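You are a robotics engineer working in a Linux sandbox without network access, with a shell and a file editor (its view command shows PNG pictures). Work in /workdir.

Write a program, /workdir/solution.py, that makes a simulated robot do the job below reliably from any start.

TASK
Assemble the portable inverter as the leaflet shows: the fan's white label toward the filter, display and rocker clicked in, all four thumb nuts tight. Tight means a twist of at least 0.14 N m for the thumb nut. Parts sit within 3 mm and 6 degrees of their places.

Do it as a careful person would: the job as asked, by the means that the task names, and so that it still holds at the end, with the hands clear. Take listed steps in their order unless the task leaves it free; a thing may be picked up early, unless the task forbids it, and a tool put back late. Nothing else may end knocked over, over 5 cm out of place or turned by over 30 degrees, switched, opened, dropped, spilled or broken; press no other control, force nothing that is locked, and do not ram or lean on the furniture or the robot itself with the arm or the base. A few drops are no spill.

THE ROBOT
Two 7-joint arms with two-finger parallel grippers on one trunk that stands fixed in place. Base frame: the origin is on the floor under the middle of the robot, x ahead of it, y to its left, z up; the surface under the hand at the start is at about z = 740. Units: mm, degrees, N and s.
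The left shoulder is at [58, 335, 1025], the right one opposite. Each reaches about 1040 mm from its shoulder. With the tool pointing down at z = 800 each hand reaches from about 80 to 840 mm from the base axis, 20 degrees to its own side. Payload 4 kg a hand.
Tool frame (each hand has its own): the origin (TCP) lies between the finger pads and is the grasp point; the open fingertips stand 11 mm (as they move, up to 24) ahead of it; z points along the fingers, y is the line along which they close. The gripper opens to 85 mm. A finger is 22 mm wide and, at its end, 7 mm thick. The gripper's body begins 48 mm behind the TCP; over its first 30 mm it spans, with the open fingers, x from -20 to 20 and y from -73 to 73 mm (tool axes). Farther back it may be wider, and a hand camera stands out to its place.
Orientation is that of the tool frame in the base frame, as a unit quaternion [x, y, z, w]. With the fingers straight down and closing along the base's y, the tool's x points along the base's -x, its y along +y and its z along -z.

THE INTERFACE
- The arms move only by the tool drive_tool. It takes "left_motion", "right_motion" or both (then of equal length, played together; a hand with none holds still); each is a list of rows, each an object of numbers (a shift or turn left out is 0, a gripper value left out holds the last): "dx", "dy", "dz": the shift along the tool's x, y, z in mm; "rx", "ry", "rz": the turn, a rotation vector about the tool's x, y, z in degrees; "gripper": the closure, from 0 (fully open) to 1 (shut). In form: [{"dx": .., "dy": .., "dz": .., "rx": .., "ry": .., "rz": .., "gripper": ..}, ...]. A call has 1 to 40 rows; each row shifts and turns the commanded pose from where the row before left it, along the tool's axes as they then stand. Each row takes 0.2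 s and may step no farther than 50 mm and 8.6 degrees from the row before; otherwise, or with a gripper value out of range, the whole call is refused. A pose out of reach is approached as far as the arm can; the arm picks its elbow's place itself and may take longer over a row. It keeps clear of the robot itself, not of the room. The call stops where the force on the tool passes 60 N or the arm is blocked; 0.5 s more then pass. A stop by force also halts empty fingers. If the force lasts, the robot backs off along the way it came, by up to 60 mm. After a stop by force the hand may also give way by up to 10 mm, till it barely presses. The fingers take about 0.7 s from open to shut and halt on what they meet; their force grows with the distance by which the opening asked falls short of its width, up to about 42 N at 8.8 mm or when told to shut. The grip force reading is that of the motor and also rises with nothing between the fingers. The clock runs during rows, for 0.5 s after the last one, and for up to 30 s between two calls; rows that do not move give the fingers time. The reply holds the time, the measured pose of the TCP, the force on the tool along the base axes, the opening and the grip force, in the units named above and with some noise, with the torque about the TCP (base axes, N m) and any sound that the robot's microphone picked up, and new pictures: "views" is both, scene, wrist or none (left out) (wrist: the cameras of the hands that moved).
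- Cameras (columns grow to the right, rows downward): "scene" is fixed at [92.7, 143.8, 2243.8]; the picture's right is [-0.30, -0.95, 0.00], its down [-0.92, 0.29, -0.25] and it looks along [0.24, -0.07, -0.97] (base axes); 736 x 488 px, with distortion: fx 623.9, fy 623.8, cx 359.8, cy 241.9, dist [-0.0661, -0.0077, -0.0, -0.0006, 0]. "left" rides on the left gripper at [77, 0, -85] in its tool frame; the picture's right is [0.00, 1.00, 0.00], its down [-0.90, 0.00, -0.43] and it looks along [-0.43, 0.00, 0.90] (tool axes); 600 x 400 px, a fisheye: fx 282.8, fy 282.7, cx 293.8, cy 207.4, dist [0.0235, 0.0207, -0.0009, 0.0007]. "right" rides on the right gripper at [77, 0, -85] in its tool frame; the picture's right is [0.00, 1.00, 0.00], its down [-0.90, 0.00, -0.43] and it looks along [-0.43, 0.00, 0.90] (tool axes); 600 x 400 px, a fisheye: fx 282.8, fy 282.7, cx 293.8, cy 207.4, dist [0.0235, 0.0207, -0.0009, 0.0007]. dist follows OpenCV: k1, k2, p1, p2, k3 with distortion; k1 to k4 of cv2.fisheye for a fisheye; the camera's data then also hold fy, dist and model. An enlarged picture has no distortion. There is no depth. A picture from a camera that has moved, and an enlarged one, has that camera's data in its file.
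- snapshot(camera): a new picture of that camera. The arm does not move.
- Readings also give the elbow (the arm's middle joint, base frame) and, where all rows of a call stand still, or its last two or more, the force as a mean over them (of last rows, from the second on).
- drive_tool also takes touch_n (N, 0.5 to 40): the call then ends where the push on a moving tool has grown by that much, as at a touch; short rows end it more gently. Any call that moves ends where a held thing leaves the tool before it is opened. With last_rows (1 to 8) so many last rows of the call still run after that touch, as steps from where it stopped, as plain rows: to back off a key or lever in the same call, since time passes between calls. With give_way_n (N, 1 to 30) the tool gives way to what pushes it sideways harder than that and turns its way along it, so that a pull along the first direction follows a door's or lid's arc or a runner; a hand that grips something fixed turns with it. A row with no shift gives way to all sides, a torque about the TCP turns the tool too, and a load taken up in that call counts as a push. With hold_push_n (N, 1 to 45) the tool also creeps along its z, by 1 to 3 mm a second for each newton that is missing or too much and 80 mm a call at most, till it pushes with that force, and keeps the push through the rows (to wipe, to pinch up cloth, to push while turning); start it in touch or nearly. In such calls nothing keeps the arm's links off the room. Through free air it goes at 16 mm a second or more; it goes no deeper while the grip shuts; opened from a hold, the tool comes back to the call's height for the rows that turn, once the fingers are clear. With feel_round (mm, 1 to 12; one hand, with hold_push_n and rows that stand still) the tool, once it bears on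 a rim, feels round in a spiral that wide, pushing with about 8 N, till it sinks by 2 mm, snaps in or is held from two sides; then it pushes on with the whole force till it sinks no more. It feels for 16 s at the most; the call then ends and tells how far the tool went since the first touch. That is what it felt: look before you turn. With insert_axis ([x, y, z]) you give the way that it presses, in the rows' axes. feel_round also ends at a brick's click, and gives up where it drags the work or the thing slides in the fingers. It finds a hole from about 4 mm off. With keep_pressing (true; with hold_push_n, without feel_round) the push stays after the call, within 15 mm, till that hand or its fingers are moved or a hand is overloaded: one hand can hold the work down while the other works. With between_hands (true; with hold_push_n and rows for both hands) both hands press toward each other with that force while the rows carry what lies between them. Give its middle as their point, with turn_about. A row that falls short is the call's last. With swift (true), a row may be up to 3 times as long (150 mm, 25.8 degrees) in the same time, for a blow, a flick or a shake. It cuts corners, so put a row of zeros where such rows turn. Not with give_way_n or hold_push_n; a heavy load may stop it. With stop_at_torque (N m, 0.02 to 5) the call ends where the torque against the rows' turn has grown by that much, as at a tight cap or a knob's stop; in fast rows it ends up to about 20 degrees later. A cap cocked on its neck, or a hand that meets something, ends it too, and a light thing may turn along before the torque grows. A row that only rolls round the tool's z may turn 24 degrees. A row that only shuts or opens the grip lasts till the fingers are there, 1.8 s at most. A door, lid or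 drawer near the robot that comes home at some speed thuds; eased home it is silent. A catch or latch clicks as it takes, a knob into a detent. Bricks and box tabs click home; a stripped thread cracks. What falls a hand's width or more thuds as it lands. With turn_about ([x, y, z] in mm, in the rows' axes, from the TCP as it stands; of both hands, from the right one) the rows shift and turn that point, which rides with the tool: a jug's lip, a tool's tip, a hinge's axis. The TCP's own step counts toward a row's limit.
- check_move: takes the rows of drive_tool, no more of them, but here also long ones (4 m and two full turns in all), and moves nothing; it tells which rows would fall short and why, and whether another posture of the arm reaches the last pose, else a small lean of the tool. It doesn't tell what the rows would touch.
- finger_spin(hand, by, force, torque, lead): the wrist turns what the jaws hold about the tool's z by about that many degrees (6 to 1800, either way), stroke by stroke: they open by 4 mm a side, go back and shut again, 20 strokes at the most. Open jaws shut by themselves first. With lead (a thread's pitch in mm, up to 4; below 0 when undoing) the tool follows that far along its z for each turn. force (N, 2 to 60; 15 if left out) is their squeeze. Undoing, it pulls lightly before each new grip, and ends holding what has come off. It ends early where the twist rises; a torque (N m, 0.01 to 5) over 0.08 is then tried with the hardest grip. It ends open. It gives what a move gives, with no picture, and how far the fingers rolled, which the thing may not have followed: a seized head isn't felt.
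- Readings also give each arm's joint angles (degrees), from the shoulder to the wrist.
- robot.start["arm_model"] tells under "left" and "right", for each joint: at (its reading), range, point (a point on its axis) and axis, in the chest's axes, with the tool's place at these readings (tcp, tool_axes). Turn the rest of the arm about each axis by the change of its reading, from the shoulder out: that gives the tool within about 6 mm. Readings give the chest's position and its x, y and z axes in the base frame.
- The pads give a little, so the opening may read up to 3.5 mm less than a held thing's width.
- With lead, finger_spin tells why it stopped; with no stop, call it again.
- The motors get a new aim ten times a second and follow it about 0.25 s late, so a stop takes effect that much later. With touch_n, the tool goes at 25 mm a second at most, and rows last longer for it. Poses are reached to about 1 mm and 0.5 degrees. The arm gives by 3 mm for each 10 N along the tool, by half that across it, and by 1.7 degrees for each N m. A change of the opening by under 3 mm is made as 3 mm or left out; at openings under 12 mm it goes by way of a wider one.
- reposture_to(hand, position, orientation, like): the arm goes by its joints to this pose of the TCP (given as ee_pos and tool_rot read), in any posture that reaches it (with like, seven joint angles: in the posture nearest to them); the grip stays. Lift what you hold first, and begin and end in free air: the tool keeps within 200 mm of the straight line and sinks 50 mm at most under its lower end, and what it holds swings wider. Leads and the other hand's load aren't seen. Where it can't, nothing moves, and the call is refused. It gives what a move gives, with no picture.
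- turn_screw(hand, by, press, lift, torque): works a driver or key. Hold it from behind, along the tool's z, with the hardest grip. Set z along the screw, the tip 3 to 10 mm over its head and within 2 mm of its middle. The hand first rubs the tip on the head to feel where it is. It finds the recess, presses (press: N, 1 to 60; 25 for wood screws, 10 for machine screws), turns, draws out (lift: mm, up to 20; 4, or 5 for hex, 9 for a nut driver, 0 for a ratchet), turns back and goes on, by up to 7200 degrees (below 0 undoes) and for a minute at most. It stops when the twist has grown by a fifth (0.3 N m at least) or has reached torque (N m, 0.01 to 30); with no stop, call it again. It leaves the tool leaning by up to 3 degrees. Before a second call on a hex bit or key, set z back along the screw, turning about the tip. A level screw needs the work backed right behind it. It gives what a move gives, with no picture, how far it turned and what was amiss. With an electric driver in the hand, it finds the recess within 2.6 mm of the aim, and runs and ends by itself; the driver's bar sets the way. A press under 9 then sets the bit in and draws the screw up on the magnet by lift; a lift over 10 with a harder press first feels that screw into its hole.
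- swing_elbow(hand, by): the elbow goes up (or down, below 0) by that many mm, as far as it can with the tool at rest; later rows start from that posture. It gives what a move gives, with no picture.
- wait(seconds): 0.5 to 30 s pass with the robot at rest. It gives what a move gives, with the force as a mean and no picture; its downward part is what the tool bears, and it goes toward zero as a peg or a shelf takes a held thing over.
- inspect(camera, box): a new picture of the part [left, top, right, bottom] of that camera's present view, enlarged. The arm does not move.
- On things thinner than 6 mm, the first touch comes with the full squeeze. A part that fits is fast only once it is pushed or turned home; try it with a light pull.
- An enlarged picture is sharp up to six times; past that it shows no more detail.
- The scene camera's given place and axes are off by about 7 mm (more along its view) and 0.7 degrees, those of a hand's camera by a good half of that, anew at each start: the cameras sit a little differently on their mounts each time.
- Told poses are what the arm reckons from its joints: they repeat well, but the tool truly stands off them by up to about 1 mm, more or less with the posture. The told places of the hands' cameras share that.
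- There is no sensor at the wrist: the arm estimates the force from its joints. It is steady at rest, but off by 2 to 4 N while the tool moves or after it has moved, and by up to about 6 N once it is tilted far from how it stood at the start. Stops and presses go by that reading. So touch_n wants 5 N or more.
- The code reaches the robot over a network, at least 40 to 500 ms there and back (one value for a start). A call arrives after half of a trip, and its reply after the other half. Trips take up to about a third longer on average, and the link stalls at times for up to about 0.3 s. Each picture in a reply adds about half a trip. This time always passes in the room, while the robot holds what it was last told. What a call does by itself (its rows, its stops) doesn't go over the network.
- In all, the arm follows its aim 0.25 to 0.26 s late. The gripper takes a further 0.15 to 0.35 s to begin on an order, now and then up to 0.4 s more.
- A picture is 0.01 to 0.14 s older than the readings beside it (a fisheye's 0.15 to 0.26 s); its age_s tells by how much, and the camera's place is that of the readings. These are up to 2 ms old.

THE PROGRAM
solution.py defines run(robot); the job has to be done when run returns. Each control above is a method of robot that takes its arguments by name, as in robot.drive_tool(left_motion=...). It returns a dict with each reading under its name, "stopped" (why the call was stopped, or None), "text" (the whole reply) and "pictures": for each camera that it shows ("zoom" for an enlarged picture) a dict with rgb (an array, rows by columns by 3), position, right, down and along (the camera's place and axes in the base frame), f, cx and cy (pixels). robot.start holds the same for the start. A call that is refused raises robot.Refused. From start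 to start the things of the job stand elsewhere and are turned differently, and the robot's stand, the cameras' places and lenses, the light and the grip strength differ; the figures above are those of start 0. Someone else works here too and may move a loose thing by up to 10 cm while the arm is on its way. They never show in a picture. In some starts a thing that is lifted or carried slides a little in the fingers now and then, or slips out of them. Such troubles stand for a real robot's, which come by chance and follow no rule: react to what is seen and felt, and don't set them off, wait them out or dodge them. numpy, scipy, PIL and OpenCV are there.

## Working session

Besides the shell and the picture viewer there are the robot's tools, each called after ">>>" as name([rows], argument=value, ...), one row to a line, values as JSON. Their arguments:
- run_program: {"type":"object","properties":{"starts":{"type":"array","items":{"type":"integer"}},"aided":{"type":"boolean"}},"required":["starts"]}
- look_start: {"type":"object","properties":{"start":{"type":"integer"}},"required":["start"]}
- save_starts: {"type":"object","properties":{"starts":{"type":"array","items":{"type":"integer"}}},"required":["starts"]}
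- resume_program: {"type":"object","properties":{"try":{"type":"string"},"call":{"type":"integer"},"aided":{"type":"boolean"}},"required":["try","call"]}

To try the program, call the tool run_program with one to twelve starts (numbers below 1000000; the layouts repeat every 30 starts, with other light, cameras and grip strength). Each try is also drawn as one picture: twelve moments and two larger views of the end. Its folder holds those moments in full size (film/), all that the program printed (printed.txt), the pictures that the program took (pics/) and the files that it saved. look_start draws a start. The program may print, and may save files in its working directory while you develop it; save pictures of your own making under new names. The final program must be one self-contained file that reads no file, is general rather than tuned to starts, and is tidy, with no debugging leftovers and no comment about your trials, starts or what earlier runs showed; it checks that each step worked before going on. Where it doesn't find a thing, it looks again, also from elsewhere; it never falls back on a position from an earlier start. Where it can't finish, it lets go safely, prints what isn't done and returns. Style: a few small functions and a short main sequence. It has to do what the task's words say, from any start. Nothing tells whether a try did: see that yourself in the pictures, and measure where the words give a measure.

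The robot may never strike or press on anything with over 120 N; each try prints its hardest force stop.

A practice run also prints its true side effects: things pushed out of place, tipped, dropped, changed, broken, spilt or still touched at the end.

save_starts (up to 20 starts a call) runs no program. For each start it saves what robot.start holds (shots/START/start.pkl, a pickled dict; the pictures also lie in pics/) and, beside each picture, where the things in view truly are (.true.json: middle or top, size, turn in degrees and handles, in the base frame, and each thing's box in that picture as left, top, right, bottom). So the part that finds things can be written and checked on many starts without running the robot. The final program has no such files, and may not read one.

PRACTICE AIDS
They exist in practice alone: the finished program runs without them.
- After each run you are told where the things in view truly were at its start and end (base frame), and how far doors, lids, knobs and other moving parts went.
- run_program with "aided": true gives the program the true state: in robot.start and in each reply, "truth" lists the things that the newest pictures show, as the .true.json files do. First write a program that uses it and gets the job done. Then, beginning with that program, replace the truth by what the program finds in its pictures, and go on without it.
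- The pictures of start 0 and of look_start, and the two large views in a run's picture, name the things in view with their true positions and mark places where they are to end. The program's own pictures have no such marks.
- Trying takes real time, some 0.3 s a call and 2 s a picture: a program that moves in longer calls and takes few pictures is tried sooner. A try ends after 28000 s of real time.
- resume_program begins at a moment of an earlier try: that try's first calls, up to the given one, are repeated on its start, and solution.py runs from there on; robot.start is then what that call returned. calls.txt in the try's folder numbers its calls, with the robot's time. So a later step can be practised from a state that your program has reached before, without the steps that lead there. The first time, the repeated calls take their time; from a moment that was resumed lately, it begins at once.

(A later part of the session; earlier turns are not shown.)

>>> run_program(starts=[120,121,122,123,124,125,126,127,128,129,131,132], aided=true)

```text
start 120: the program ran to its end; ended at 70 s after 40 calls; force stops 0; side effects: none; picture: runs/014_start120/film.png
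truly, at the start (base frame, mm): inverter chassis middle [554.0, 138.0, 786.0], turned 87.0 degrees; board rail middle [412.0, 138.0, 749.0], turned -87.0 degrees; board rail middle [334.0, 100.0, 749.0], turned 89.0 degrees; tested circuit board middle [404.0, 331.0, 764.0], turned -2.0 degrees; case fan middle [435.0, -29.0, 770.0], turned -77.0 degrees; air filter middle [568.0, -98.0, 777.0], turned -84.0 degrees; louvred end plate middle [420.0, -391.0, 750.0], turned -37.0 degrees; outlet end plate middle [562.0, -47.0, 785.0], turned -84.0 degrees; inverter cover middle [532.0, 483.0, 795.0], turned -89.0 degrees; thumb nut middle [470.0, -88.0, 746.0], turned 20.0 degrees; thumb nut middle [425.0, -221.0, 746.0], turned -69.0 degrees; thumb nut middle [355.0, -143.0, 746.0], turned 72.0 degrees; thumb nut middle [645.0, -269.0, 746.0], turned 38.0 degrees; display module middle [488.0, -246.0, 749.0], turned 30.0 degrees; power rocker middle [353.0, -187.0, 751.0], turned -89.0 degrees; inverter leaflet middle [823.0, 53.0, 873.0], turned -85.0 degrees
truly, at the end (base frame, mm): inverter chassis middle [554.0, 138.0, 786.0], turned 87.0 degrees; board rail middle [412.0, 138.0, 749.0], turned -87.0 degrees; board rail middle [334.0, 100.0, 749.0], turned 89.0 degrees; tested circuit board middle [404.0, 331.0, 764.0], turned -2.0 degrees; case fan middle [435.0, -29.0, 770.0], turned -77.0 degrees; air filter middle [568.0, -98.0, 777.0], turned -84.0 degrees; louvred end plate middle [420.0, -391.0, 750.0], turned -37.0 degrees; outlet end plate middle [562.0, -47.0, 785.0], turned -84.0 degrees; inverter cover middle [532.0, 483.0, 795.0], turned -89.0 degrees; thumb nut middle [470.0, -88.0, 746.0], turned 20.0 degrees; thumb nut middle [425.0, -221.0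, 746.0], turned -69.0 degrees; thumb nut middle [355.0, -143.0, 746.0], turned 72.0 degrees; thumb nut middle [645.0, -269.0, 746.0], turned 38.0 degrees; display module middle [488.0, -246.0, 749.0], turned 30.0 degrees; power rocker middle [353.0, -187.0, 751.0], turned -89.0 degrees
  ^^^^^^^^^^^^^^^^^^^^^^^^^^^^^^^^
SystemError: survey only

start 121: the program ran to its end; ended at 81 s after 41 calls; force stops 0; side effects: none; picture: runs/014_start121/film.png
truly, at the start (base frame, mm): inverter chassis middle [645.0, -20.0, 786.0], turned 83.0 degrees; board rail middle [539.0, -79.0, 749.0], turned -86.0 degrees; board rail middle [472.0, -13.0, 749.0], turned -88.0 degrees; tested circuit board middle [468.0, 280.0, 764.0], turned -1.0 degrees; case fan middle [520.0, -237.0, 770.0], turned -75.0 degrees; air filter middle [637.0, -277.0, 777.0], turned -94.0 degrees; louvred end plate middle [722.0, -271.0, 755.0], turned -4.0 degrees; outlet end plate middle [640.0, -225.0, 785.0], turned -94.0 degrees; inverter cover middle [657.0, 312.0, 795.0], turned 117.0 degrees; thumb nut middle [586.0, -509.0, 746.0], turned -3.0 degrees; thumb nut middle [721.0, -441.0, 746.0], turned -48.0 degrees; thumb nut middle [512.0, -477.0, 746.0], turned -74.0 degrees; thumb nut middle [517.0, -404.0, 746.0], turned 130.0 degrees; display module middle [527.0, -546.0, 749.0], turned -8.0 degrees; power rocker middle [501.0, -322.0, 751.0], turned -120.0 degrees; plate stand middle [637.0, -277.0, 758.0], turned -94.0 degrees
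truly, at the end (base frame, mm): inverter chassis middle [645.0, -20.0, 786.0], turned 83.0 degrees; board rail middle [539.0, -79.0, 749.0], turned -86.0 degrees; board rail middle [472.0, -13.0, 749.0], turned -88.0 degrees; tested circuit board middle [468.0, 280.0, 764.0], turned -1.0 degrees; case fan middle [520.0, -237.0, 770.0], turned -75.0 degrees; air filter middle [637.0, -277.0, 777.0], turned -94.0 degrees; louvred end plate middle [722.0, -271.0, 755.0], turned -4.0 degrees; outlet end plate middle [640.0, -225.0, 785.0], turned -94.0 degrees; inverter cover middle [657.0, 312.0, 795.0], turned 117.0 degrees; thumb nut middle [586.0, -509.0, 746.0], turned -3.0 degrees; thumb nut middle [721.0, -441.0, 746.0], turned -48.0 degrees; thumb nut middle [512.0, -477.0, 746.0], turned -74.0 degrees; thumb nut middle [517.0, -404.0, 746.0], turned 130.0 degrees; display module middle [527.0, -546.0, 749.0], turned -8.0 degrees; power rocker middle [501.0, -322.0, 751.0], turned -120.0 degrees; plate stand middle [637.0, -277.0, 758.0], turned -94.0 degrees
  ^^^^^^^^^^^^^^^^^^^^^^^^^^^^^^^^
SystemError: survey only

start 122: the program ran to its end; ended at 75 s after 41 calls; force stops 0; side effects: none; picture: runs/014_start122/film.png
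truly, at the start (base frame, mm): inverter chassis middle [523.0, -58.0, 786.0], turned -95.0 degrees; board rail middle [425.0, -9.0, 749.0], turned 88.0 degrees; board rail middle [359.0, -57.0, 749.0], turned 75.0 degrees; tested circuit board middle [427.0, 268.0, 764.0], turned 133.0 degrees; case fan middle [391.0, -234.0, 770.0], turned -98.0 degrees; air filter middle [593.0, -305.0, 777.0], turned -86.0 degrees; louvred end plate middle [506.0, -312.0, 754.0], turned -176.0 degrees; outlet end plate middle [590.0, -253.0, 785.0], turned -86.0 degrees; inverter cover middle [601.0, 277.0, 795.0], turned -89.0 degrees; thumb nut middle [425.0, -481.0, 746.0], turned 63.0 degrees; thumb nut middle [375.0, -363.0, 746.0], turned 21.0 degrees; thumb nut middle [636.0, -21.0, 746.0], turned -163.0 degrees; thumb nut middle [676.0, -90.0, 746.0], turned -143.0 degrees; display module middle [518.0, -469.0, 749.0], turned -109.0 degrees; power rocker middle [623.0, -455.0, 751.0], turned -159.0 degrees; plate stand middle [593.0, -305.0, 758.0], turned -86.0 degrees
truly, at the end (base frame, mm): inverter chassis middle [523.0, -58.0, 786.0], turned -95.0 degrees; board rail middle [425.0, -9.0, 749.0], turned 88.0 degrees; board rail middle [359.0, -57.0, 749.0], turned 75.0 degrees; tested circuit board middle [427.0, 268.0, 764.0], turned 133.0 degrees; case fan middle [391.0, -234.0, 770.0], turned -98.0 degrees; air filter middle [593.0, -305.0, 777.0], turned -86.0 degrees; louvred end plate middle [506.0, -312.0, 754.0], turned -176.0 degrees; outlet end plate middle [590.0, -253.0, 785.0], turned -86.0 degrees; inverter cover middle [601.0, 277.0, 795.0], turned -89.0 degrees; thumb nut middle [425.0, -481.0, 746.0], turned 63.0 degrees; thumb nut middle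 [375.0, -363.0, 746.0], turned 21.0 degrees; thumb nut middle [636.0, -21.0, 746.0], turned -163.0 degrees; thumb nut middle [676.0, -90.0, 746.0], turned -143.0 degrees; display module middle [518.0, -469.0, 749.0], turned -109.0 degrees; power rocker middle [623.0, -455.0, 751.0], turned -159.0 degrees; plate stand middle [593.0, -305.0, 758.0], turned -86.0 degrees
  ^^^^^^^^^^^^^^^^^^^^^^^^^^^^^^^^
SystemError: survey only

start 123: the program ran to its end; ended at 60 s after 40 calls; force stops 0; side effects: none; picture: runs/014_start123/film.png
truly, at the start (base frame, mm): inverter chassis middle [529.0, -59.0, 786.0], turned -69.0 degrees; board rail middle [376.0, -56.0, 749.0], turned -81.0 degrees; board rail middle [291.0, -14.0, 749.0], turned 97.0 degrees; tested circuit board middle [359.0, 150.0, 764.0], turned 92.0 degrees; case fan middle [364.0, -260.0, 770.0], turned -94.0 degrees; air filter middle [489.0, -314.0, 777.0], turned -79.0 degrees; louvred end plate middle [536.0, -405.0, 755.0], turned -79.0 degrees; outlet end plate middle [479.0, -264.0, 785.0], turned -79.0 degrees; inverter cover middle [546.0, 313.0, 795.0], turned -99.0 degrees; thumb nut middle [477.0, -503.0, 746.0], turned -18.0 degrees; thumb nut middle [709.0, -304.0, 746.0], turned 176.0 degrees; thumb nut middle [277.0, -151.0, 746.0], turned -24.0 degrees; thumb nut middle [371.0, -388.0, 746.0], turned 134.0 degrees; display module middle [333.0, -199.0, 749.0], turned 10.0 degrees; power rocker middle [354.0, -519.0, 751.0], turned -155.0 degrees; plate stand middle [489.0, -314.0, 758.0], turned -79.0 degrees
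truly, at the end (base frame, mm): inverter chassis middle [529.0, -59.0, 786.0], turned -69.0 degrees; board rail middle [376.0, -56.0, 749.0], turned -81.0 degrees; board rail middle [291.0, -14.0, 749.0], turned 97.0 degrees; tested circuit board middle [359.0, 150.0, 764.0], turned 92.0 degrees; case fan middle [364.0, -260.0, 770.0], turned -94.0 degrees; air filter middle [489.0, -314.0, 777.0], turned -79.0 degrees; louvred end plate middle [536.0, -405.0, 755.0], turned -79.0 degrees; outlet end plate middle [479.0, -264.0, 785.0], turned -79.0 degrees; inverter cover middle [546.0, 313.0, 795.0], turned -99.0 degrees; thumb nut middle [477.0, -503.0, 746.0], turned -18.0 degrees; thumb nut middle [709.0, -304.0, 746.0], turned 176.0 degrees; thumb nut middle [277.0, -151.0, 746.0], turned -24.0 degrees; thumb nut middle [371.0, -388.0, 746.0], turned 134.0 degrees; display module middle [333.0, -199.0, 749.0], turned 10.0 degrees; power rocker middle [354.0, -519.0, 751.0], turned -155.0 degrees; plate stand middle [489.0, -314.0, 758.0], turned -79.0 degrees
  ^^^^^^^^^^^^^^^^^^^^^^^^^^^^^^^^
SystemError: survey only

start 124: the program ran to its end; ended at 61 s after 40 calls; force stops 0; side effects: none; picture: runs/014_start124/film.png
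truly, at the start (base frame, mm): inverter chassis middle [582.0, 87.0, 786.0], turned -70.0 degrees; board rail middle [443.0, 96.0, 749.0], turned -90.0 degrees; board rail middle [363.0, 94.0, 749.0], turned -101.0 degrees; tested circuit board middle [417.0, 404.0, 764.0], turned 41.0 degrees; case fan middle [452.0, -207.0, 770.0], turned -87.0 degrees; air filter middle [595.0, -203.0, 777.0], turned -91.0 degrees; louvred end plate middle [554.0, -369.0, 750.0], turned -85.0 degrees; outlet end plate middle [596.0, -152.0, 785.0], turned -91.0 degrees; inverter cover middle [618.0, 458.0, 795.0], turned 105.0 degrees; thumb nut middle [417.0, -261.0, 746.0], turned 85.0 degrees; thumb nut middle [685.0, -230.0, 746.0], turned -113.0 degrees; thumb nut middle [358.0, -351.0, 746.0], turned -167.0 degrees; thumb nut middle [370.0, -104.0, 746.0], turned -3.0 degrees; display module middle [445.0, -116.0, 749.0], turned -4.0 degrees; power rocker middle [415.0, -51.0, 751.0], turned 82.0 degrees; plate stand middle [595.0, -203.0, 758.0], turned -91.0 degrees
truly, at the end (base frame, mm): inverter chassis middle [582.0, 87.0, 786.0], turned -70.0 degrees; board rail middle [443.0, 96.0, 749.0], turned -90.0 degrees; board rail middle [363.0, 94.0, 749.0], turned -101.0 degrees; tested circuit board middle [417.0, 404.0, 764.0], turned 41.0 degrees; case fan middle [452.0, -207.0, 770.0], turned -87.0 degrees; air filter middle [595.0, -203.0, 777.0], turned -91.0 degrees; louvred end plate middle [554.0, -369.0, 750.0], turned -85.0 degrees; outlet end plate middle [596.0, -152.0, 785.0], turned -91.0 degrees; inverter cover middle [618.0, 458.0, 795.0], turned 105.0 degrees; thumb nut middle [417.0, -261.0, 746.0], turned 85.0 degrees; thumb nut middle [685.0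, -230.0, 746.0], turned -113.0 degrees; thumb nut middle [358.0, -351.0, 746.0], turned -167.0 degrees; thumb nut middle [370.0, -104.0, 746.0], turned -3.0 degrees; display module middle [445.0, -116.0, 749.0], turned -4.0 degrees; power rocker middle [415.0, -51.0, 751.0], turned 82.0 degrees; plate stand middle [595.0, -203.0, 758.0], turned -91.0 degrees
  ^^^^^^^^^^^^^^^^^^^^^^^^^^^^^^^^
SystemError: survey only

start 125: the program ran to its end; ended at 87 s after 41 calls; force stops 0; side effects: none; picture: runs/014_start125/film.png
truly, at the start (base frame, mm): inverter chassis middle [627.0, 85.0, 786.0], turned -73.0 degrees; board rail middle [484.0, 108.0, 749.0], turned -101.0 degrees; board rail middle [397.0, 152.0, 749.0], turned -89.0 degrees; tested circuit board middle [457.0, 311.0, 764.0], turned -93.0 degrees; case fan middle [474.0, -95.0, 770.0], turned -96.0 degrees; air filter middle [633.0, -158.0, 777.0], turned -90.0 degrees; louvred end plate middle [500.0, -224.0, 750.0], turned -161.0 degrees; outlet end plate middle [633.0, -107.0, 785.0], turned -90.0 degrees; inverter cover middle [625.0, 515.0, 795.0], turned 59.0 degrees; thumb nut middle [620.0, -376.0, 746.0], turned 84.0 degrees; thumb nut middle [419.0, -242.0, 746.0], turned -149.0 degrees; thumb nut middle [722.0, -102.0, 746.0], turned -55.0 degrees; thumb nut middle [492.0, -406.0, 746.0], turned 92.0 degrees; display module middle [483.0, -18.0, 749.0], turned -167.0 degrees; power rocker middle [414.0, -31.0, 751.0], turned 68.0 degrees; plate stand middle [633.0, -158.0, 758.0], turned -90.0 degrees
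truly, at the end (base frame, mm): inverter chassis middle [627.0, 85.0, 786.0], turned -73.0 degrees; board rail middle [484.0, 108.0, 749.0], turned -101.0 degrees; board rail middle [397.0, 152.0, 749.0], turned -89.0 degrees; tested circuit board middle [457.0, 311.0, 764.0], turned -93.0 degrees; case fan middle [474.0, -95.0, 770.0], turned -96.0 degrees; air filter middle [633.0, -158.0, 777.0], turned -90.0 degrees; louvred end plate middle [500.0, -224.0, 750.0], turned -161.0 degrees; outlet end plate middle [633.0, -107.0, 785.0], turned -90.0 degrees; inverter cover middle [625.0, 515.0, 795.0], turned 59.0 degrees; thumb nut middle [620.0, -376.0, 746.0], turned 84.0 degrees; thumb nut middle [419.0, -242.0, 746.0], turned -149.0 degrees; thumb nut middle [722.0, -102.0, 746.0], turned -55.0 degrees; thumb nut middle [492.0, -406.0, 746.0], turned 92.0 degrees; display module middle [483.0, -18.0, 749.0], turned -167.0 degrees; power rocker middle [414.0, -31.0, 751.0], turned 68.0 degrees; plate stand middle [633.0, -158.0, 758.0], turned -90.0 degrees
  ^^^^^^^^^^^^^^^^^^^^^^^^^^^^^^^^
SystemError: survey only

start 126: the program ran to its end; ended at 81 s after 41 calls; force stops 0; side effects: none; picture: runs/014_start126/film.png
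truly, at the start (base frame, mm): inverter chassis middle [514.0, 46.0, 786.0], turned -95.0 degrees; board rail middle [412.0, 48.0, 749.0], turned 83.0 degrees; board rail middle [353.0, 40.0, 749.0], turned 80.0 degrees; tested circuit board middle [372.0, 300.0, 764.0], turned -3.0 degrees; case fan middle [447.0, -169.0, 770.0], turned -56.0 degrees; air filter middle [600.0, -205.0, 777.0], turned -99.0 degrees; louvred end plate middle [423.0, -333.0, 744.0], turned -131.0 degrees; outlet end plate middle [607.0, -154.0, 785.0], turned -99.0 degrees; inverter cover middle [643.0, 392.0, 795.0], turned -14.0 degrees; thumb nut middle [320.0, -213.0, 746.0], turned 167.0 degrees; thumb nut middle [335.0, -91.0, 746.0], turned -123.0 degrees; thumb nut middle [389.0, -397.0, 746.0], turned 131.0 degrees; thumb nut middle [394.0, -226.0, 746.0], turned -44.0 degrees; display module middle [577.0, -339.0, 749.0], turned 100.0 degrees; power rocker middle [648.0, 30.0, 751.0], turned -158.0 degrees; inverter leaflet middle [837.0, 11.0, 873.0], turned -96.0 degrees
truly, at the end (base frame, mm): inverter chassis middle [514.0, 46.0, 786.0], turned -95.0 degrees; board rail middle [412.0, 48.0, 749.0], turned 83.0 degrees; board rail middle [353.0, 40.0, 749.0], turned 80.0 degrees; tested circuit board middle [372.0, 300.0, 764.0], turned -3.0 degrees; case fan middle [447.0, -169.0, 770.0], turned -56.0 degrees; air filter middle [600.0, -205.0, 777.0], turned -99.0 degrees; louvred end plate middle [423.0, -333.0, 744.0], turned -131.0 degrees; outlet end plate middle [607.0, -154.0, 785.0], turned -99.0 degrees; inverter cover middle [643.0, 392.0, 795.0], turned -14.0 degrees; thumb nut middle [320.0, -213.0, 746.0], turned 167.0 degrees; thumb nut middle [335.0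, -91.0, 746.0], turned -123.0 degrees; thumb nut middle [389.0, -397.0, 746.0], turned 131.0 degrees; thumb nut middle [394.0, -226.0, 746.0], turned -44.0 degrees; display module middle [577.0, -339.0, 749.0], turned 100.0 degrees; power rocker middle [648.0, 30.0, 751.0], turned -158.0 degrees; plate stand middle [600.0, -205.0, 758.0], turned -99.0 degrees
  ^^^^^^^^^^^^^^^^^^^^^^^^^^^^^^^^
SystemError: survey only

start 127: the program ran to its end; ended at 61 s after 40 calls; force stops 0; side effects: none; picture: runs/014_start127/film.png
truly, at the start (base frame, mm): inverter chassis middle [570.0, 121.0, 786.0], turned -105.0 degrees; board rail middle [430.0, 143.0, 749.0], turned 88.0 degrees; board rail middle [358.0, 58.0, 749.0], turned 74.0 degrees; tested circuit board middle [388.0, 383.0, 764.0], turned 159.0 degrees; case fan middle [405.0, -102.0, 770.0], turned -91.0 degrees; air filter middle [561.0, -140.0, 777.0], turned -102.0 degrees; louvred end plate middle [568.0, -246.0, 755.0], turned -102.0 degrees; outlet end plate middle [571.0, -90.0, 785.0], turned -102.0 degrees; inverter cover middle [562.0, 439.0, 795.0], turned 89.0 degrees; thumb nut middle [663.0, -214.0, 746.0], turned -23.0 degrees; thumb nut middle [462.0, -336.0, 746.0], turned -121.0 degrees; thumb nut middle [426.0, 12.0, 746.0], turned 64.0 degrees; thumb nut middle [350.0, -159.0, 746.0], turned 147.0 degrees; display module middle [434.0, -212.0, 749.0], turned -88.0 degrees; power rocker middle [484.0, -434.0, 751.0], turned -7.0 degrees; inverter leaflet middle [779.0, 179.0, 873.0], turned -92.0 degrees
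truly, at the end (base frame, mm): inverter chassis middle [570.0, 121.0, 786.0], turned -105.0 degrees; board rail middle [430.0, 143.0, 749.0], turned 88.0 degrees; board rail middle [358.0, 58.0, 749.0], turned 74.0 degrees; tested circuit board middle [388.0, 383.0, 764.0], turned 159.0 degrees; case fan middle [405.0, -102.0, 770.0], turned -91.0 degrees; air filter middle [561.0, -140.0, 777.0], turned -102.0 degrees; louvred end plate middle [568.0, -246.0, 755.0], turned -102.0 degrees; outlet end plate middle [571.0, -90.0, 785.0], turned -102.0 degrees; inverter cover middle [562.0, 439.0, 795.0], turned 89.0 degrees; thumb nut middle [663.0, -214.0, 746.0], turned -23.0 degrees; thumb nut middle [462.0, -336.0, 746.0], turned -121.0 degrees; thumb nut middle [426.0, 12.0, 746.0], turned 64.0 degrees; thumb nut middle [350.0, -159.0, 746.0], turned 147.0 degrees; display module middle [434.0, -212.0, 749.0], turned -88.0 degrees; power rocker middle [484.0, -434.0, 751.0], turned -7.0 degrees; plate stand middle [561.0, -140.0, 758.0], turned -102.0 degrees
  ^^^^^^^^^^^^^^^^^^^^^^^^^^^^^^^^
SystemError: survey only

start 128: the program ran to its end; ended at 78 s after 40 calls; force stops 0; side effects: none; picture: runs/014_start128/film.png
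truly, at the start (base frame, mm): inverter chassis middle [617.0, 84.0, 786.0], turned 123.0 degrees; board rail middle [470.0, 96.0, 749.0], turned -91.0 degrees; board rail middle [400.0, 163.0, 749.0], turned -65.0 degrees; tested circuit board middle [478.0, 414.0, 764.0], turned 146.0 degrees; case fan middle [404.0, 27.0, 770.0], turned -71.0 degrees; air filter middle [633.0, -158.0, 777.0], turned -90.0 degrees; louvred end plate middle [580.0, -319.0, 750.0], turned 60.0 degrees; outlet end plate middle [633.0, -107.0, 785.0], turned -90.0 degrees; inverter cover middle [658.0, 457.0, 795.0], turned -81.0 degrees; thumb nut middle [383.0, -127.0, 746.0], turned -114.0 degrees; thumb nut middle [483.0, -99.0, 746.0], turned 67.0 degrees; thumb nut middle [811.0, -199.0, 746.0], turned 40.0 degrees; thumb nut middle [499.0, -144.0, 746.0], turned 168.0 degrees; display module middle [413.0, -228.0, 749.0], turned -36.0 degrees; power rocker middle [472.0, -423.0, 751.0], turned 4.0 degrees; plate stand middle [633.0, -158.0, 758.0], turned -90.0 degrees
truly, at the end (base frame, mm): inverter chassis middle [617.0, 84.0, 786.0], turned 123.0 degrees; board rail middle [470.0, 96.0, 749.0], turned -91.0 degrees; board rail middle [400.0, 163.0, 749.0], turned -65.0 degrees; tested circuit board middle [478.0, 414.0, 764.0], turned 146.0 degrees; case fan middle [404.0, 27.0, 770.0], turned -71.0 degrees; air filter middle [633.0, -158.0, 777.0], turned -90.0 degrees; louvred end plate middle [580.0, -319.0, 750.0], turned 60.0 degrees; outlet end plate middle [633.0, -107.0, 785.0], turned -90.0 degrees; inverter cover middle [658.0, 457.0, 795.0], turned -81.0 degrees; thumb nut middle [383.0, -127.0, 746.0], turned -114.0 degrees; thumb nut middle [483.0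, -99.0, 746.0], turned 67.0 degrees; thumb nut middle [811.0, -199.0, 746.0], turned 40.0 degrees; thumb nut middle [499.0, -144.0, 746.0], turned 168.0 degrees; display module middle [413.0, -228.0, 749.0], turned -36.0 degrees; power rocker middle [472.0, -423.0, 751.0], turned 4.0 degrees; plate stand middle [633.0, -158.0, 758.0], turned -90.0 degrees
  ^^^^^^^^^^^^^^^^^^^^^^^^^^^^^^^^
SystemError: survey only

start 129: the program ran to its end; ended at 76 s after 41 calls; force stops 0; side effects: none; picture: runs/014_start129/film.png
truly, at the start (base frame, mm): inverter chassis middle [624.0, 49.0, 786.0], turned 89.0 degrees; board rail middle [459.0, -76.0, 749.0], turned 87.0 degrees; board rail middle [472.0, 145.0, 749.0], turned 84.0 degrees; tested circuit board middle [504.0, 354.0, 764.0], turned -11.0 degrees; case fan middle [518.0, -157.0, 770.0], turned -85.0 degrees; air filter middle [698.0, -214.0, 777.0], turned -96.0 degrees; louvred end plate middle [528.0, -329.0, 750.0], turned 120.0 degrees; outlet end plate middle [703.0, -162.0, 785.0], turned -96.0 degrees; inverter cover middle [725.0, 383.0, 795.0], turned 18.0 degrees; thumb nut middle [554.0, -449.0, 746.0], turned -156.0 degrees; thumb nut middle [429.0, -307.0, 746.0], turned -135.0 degrees; thumb nut middle [518.0, 48.0, 746.0], turned 1.0 degrees; thumb nut middle [721.0, -368.0, 746.0], turned 60.0 degrees; display module middle [580.0, -229.0, 749.0], turned 42.0 degrees; power rocker middle [652.0, -346.0, 751.0], turned 43.0 degrees; plate stand middle [698.0, -214.0, 758.0], turned -96.0 degrees
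truly, at the end (base frame, mm): inverter chassis middle [624.0, 49.0, 786.0], turned 89.0 degrees; board rail middle [459.0, -76.0, 749.0], turned 87.0 degrees; board rail middle [472.0, 145.0, 749.0], turned 84.0 degrees; tested circuit board middle [504.0, 354.0, 764.0], turned -11.0 degrees; case fan middle [518.0, -157.0, 770.0], turned -85.0 degrees; air filter middle [698.0, -214.0, 777.0], turned -96.0 degrees; louvred end plate middle [528.0, -329.0, 750.0], turned 120.0 degrees; outlet end plate middle [703.0, -162.0, 785.0], turned -96.0 degrees; inverter cover middle [725.0, 383.0, 795.0], turned 18.0 degrees; thumb nut middle [554.0, -449.0, 746.0], turned -156.0 degrees; thumb nut middle [429.0, -307.0, 746.0], turned -135.0 degrees; thumb nut middle [518.0, 48.0, 746.0], turned 1.0 degrees; thumb nut middle [721.0, -368.0, 746.0], turned 60.0 degrees; display module middle [580.0, -229.0, 749.0], turned 42.0 degrees; power rocker middle [652.0, -346.0, 751.0], turned 43.0 degrees; plate stand middle [698.0, -214.0, 758.0], turned -96.0 degrees
  ^^^^^^^^^^^^^^^^^^^^^^^^^^^^^^^^
SystemError: survey only

start 131: the program ran to its end; ended at 77 s after 40 calls; force stops 0; side effects: none; picture: runs/014_start131/film.png
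truly, at the start (base frame, mm): inverter chassis middle [594.0, 95.0, 786.0], turned -108.0 degrees; board rail middle [472.0, 104.0, 749.0], turned -91.0 degrees; board rail middle [406.0, 56.0, 749.0], turned -72.0 degrees; tested circuit board middle [461.0, 369.0, 764.0], turned 166.0 degrees; case fan middle [469.0, -101.0, 770.0], turned -107.0 degrees; air filter middle [610.0, -158.0, 777.0], turned -95.0 degrees; louvred end plate middle [618.0, -267.0, 755.0], turned -95.0 degrees; outlet end plate middle [614.0, -107.0, 785.0], turned -95.0 degrees; inverter cover middle [714.0, 463.0, 795.0], turned 173.0 degrees; thumb nut middle [507.0, -161.0, 746.0], turned 86.0 degrees; thumb nut middle [417.0, -200.0, 746.0], turned 104.0 degrees; thumb nut middle [411.0, -287.0, 746.0], turned -75.0 degrees; thumb nut middle [496.0, -363.0, 746.0], turned -36.0 degrees; display module middle [652.0, -382.0, 749.0], turned -83.0 degrees; power rocker middle [511.0, -219.0, 751.0], turned 135.0 degrees; plate stand middle [610.0, -158.0, 758.0], turned -95.0 degrees
truly, at the end (base frame, mm): inverter chassis middle [594.0, 95.0, 786.0], turned -108.0 degrees; board rail middle [472.0, 104.0, 749.0], turned -91.0 degrees; board rail middle [406.0, 56.0, 749.0], turned -72.0 degrees; tested circuit board middle [461.0, 369.0, 764.0], turned 166.0 degrees; case fan middle [469.0, -101.0, 770.0], turned -107.0 degrees; air filter middle [610.0, -158.0, 777.0], turned -95.0 degrees; louvred end plate middle [618.0, -267.0, 755.0], turned -95.0 degrees; outlet end plate middle [614.0, -107.0, 785.0], turned -95.0 degrees; inverter cover middle [714.0, 463.0, 795.0], turned 173.0 degrees; thumb nut middle [507.0, -161.0, 746.0], turned 86.0 degrees; thumb nut middle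 [417.0, -200.0, 746.0], turned 104.0 degrees; thumb nut middle [411.0, -287.0, 746.0], turned -75.0 degrees; thumb nut middle [496.0, -363.0, 746.0], turned -36.0 degrees; display module middle [652.0, -382.0, 749.0], turned -83.0 degrees; power rocker middle [511.0, -219.0, 751.0], turned 135.0 degrees; plate stand middle [610.0, -158.0, 758.0], turned -95.0 degrees
  ^^^^^^^^^^^^^^^^^^^^^^^^^^^^^^^^
SystemError: survey only

start 132: the program ran to its end; ended at 61 s after 41 calls; force stops 0; side effects: none; picture: runs/014_start132/film.png
truly, at the start (base frame, mm): inverter chassis middle [630.0, 20.0, 786.0], turned -83.0 degrees; board rail middle [784.0, 23.0, 749.0], turned -90.0 degrees; board rail middle [449.0, -34.0, 749.0], turned 107.0 degrees; tested circuit board middle [461.0, 307.0, 764.0], turned -11.0 degrees; case fan middle [466.0, -184.0, 770.0], turned -69.0 degrees; air filter middle [705.0, -268.0, 777.0], turned -109.0 degrees; louvred end plate middle [683.0, -447.0, 750.0], turned 33.0 degrees; outlet end plate middle [722.0, -219.0, 785.0], turned -109.0 degrees; inverter cover middle [806.0, 409.0, 795.0], turned 126.0 degrees; thumb nut middle [482.0, -470.0, 746.0], turned 158.0 degrees; thumb nut middle [702.0, -399.0, 746.0], turned -149.0 degrees; thumb nut middle [439.0, -338.0, 746.0], turned -123.0 degrees; thumb nut middle [511.0, -80.0, 746.0], turned -8.0 degrees; display module middle [466.0, -250.0, 749.0], turned 50.0 degrees; power rocker middle [573.0, -352.0, 751.0], turned -97.0 degrees; plate stand middle [705.0, -268.0, 758.0], turned -109.0 degrees
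truly, at the end (base frame, mm): inverter chassis middle [630.0, 20.0, 786.0], turned -83.0 degrees; board rail middle [784.0, 23.0, 749.0], turned -90.0 degrees; board rail middle [449.0, -34.0, 749.0], turned 107.0 degrees; tested circuit board middle [461.0, 307.0, 764.0], turned -11.0 degrees; case fan middle [466.0, -184.0, 770.0], turned -69.0 degrees; air filter middle [705.0, -268.0, 777.0], turned -109.0 degrees; louvred end plate middle [683.0, -447.0, 750.0], turned 33.0 degrees; outlet end plate middle [722.0, -219.0, 785.0], turned -109.0 degrees; inverter cover middle [806.0, 409.0, 795.0], turned 126.0 degrees; thumb nut middle [482.0, -470.0, 746.0], turned 158.0 degrees; thumb nut middle [702.0, -399.0, 746.0], turned -149.0 degrees; thumb nut middle [439.0, -338.0, 746.0], turned -123.0 degrees; thumb nut middle [511.0, -80.0, 746.0], turned -8.0 degrees; display module middle [466.0, -250.0, 749.0], turned 50.0 degrees; power rocker middle [573.0, -352.0, 751.0], turned -97.0 degrees; plate stand middle [705.0, -268.0, 758.0], turned -109.0 degrees
  ^^^^^^^^^^^^^^^^^^^^^^^^^^^^^^^^
SystemError: survey only
```

```bash
cd /workdir; awk 'NR%4==1' /tmp/mon.txt; for d in runs/014*; do echo $d $(grep -c SURVEY $d/log.txt) $(grep -E 'Trouble|== END' $d/log.txt) $(grep SURVEY $d/log.txt | tail -1 | grep -o "'[a-z]*', None"); done
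```

```text
06:44:53 342 1 0
06:45:54 1840 49 12
06:46:54 2373 49 12
06:47:55 2436 49 12
06:48:56 2296 45 12
runs/014_start120 1 == END call=40 t=69.7 real=233 cpu=35
runs/014_start121 1 == END call=41 t=81.2 real=228 cpu=34
runs/014_start122 1 == END call=41 t=74.9 real=238 cpu=35
runs/014_start123 1 == END call=40 t=59.9 real=248 cpu=57
runs/014_start124 1 == END call=40 t=61.0 real=224 cpu=35
runs/014_start125 1 == END call=41 t=87.0 real=246 cpu=36
runs/014_start126 1 == END call=41 t=80.8 real=240 cpu=38
runs/014_start127 1 == END call=40 t=60.7 real=268 cpu=64
runs/014_start128 1 == END call=40 t=77.8 real=232 cpu=35
runs/014_start129 1 == END call=41 t=76.0 real=227 cpu=33
runs/014_start131 1 == END call=40 t=77.2 real=225 cpu=31
runs/014_start132 1 == END call=41 t=61.3 real=194 cpu=30
```

```bash
cd /workdir && ls && cat build.sh && wc -l src/* dev/*
```

```text
__pycache__
build.sh
dev
pics
runs
shots
solution.py
src
start0
#!/bin/sh
# ./build.sh dev|final
cd /workdir
if [ "$1" = final ]; then cat src/*.py | grep -v '#DEV' > solution.py; else cat src/*.py dev/hook.py $2 > solution.py; fi
python -m py_compile solution.py && wc -l solution.py
   169 src/a_geometry.py
   257 src/b_models.py
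   225 src/c_edges.py
   156 src/d_find.py
   160 src/e_arm.py
   234 src/f_bench.py
   153 src/g_plan.py
   118 src/h_steps.py
   201 src/i_job.py
    71 dev/ba.py
    57 dev/base.py
     3 dev/dims_chassis.txt
    47 dev/dims_parts.txt
    42 dev/e1.py
    10 dev/ed.py
    87 dev/hook.py
    24 dev/kin.py
     4 dev/lg.sh
    41 dev/lib.py
    25 dev/m_chassis.py
    19 dev/m_finger.py
    95 dev/m_parts.py
    38 dev/meas.py
    15 dev/mont.py
     0 dev/mount3.pkl
     8 dev/ov.py
    18 dev/pick.py
    14 dev/reach.py
    12 dev/restore.py
    15 dev/resume.py
     6 dev/shots.py
    54 dev/t_plan.py
    15 dev/t_survey.py
  2393 total
```

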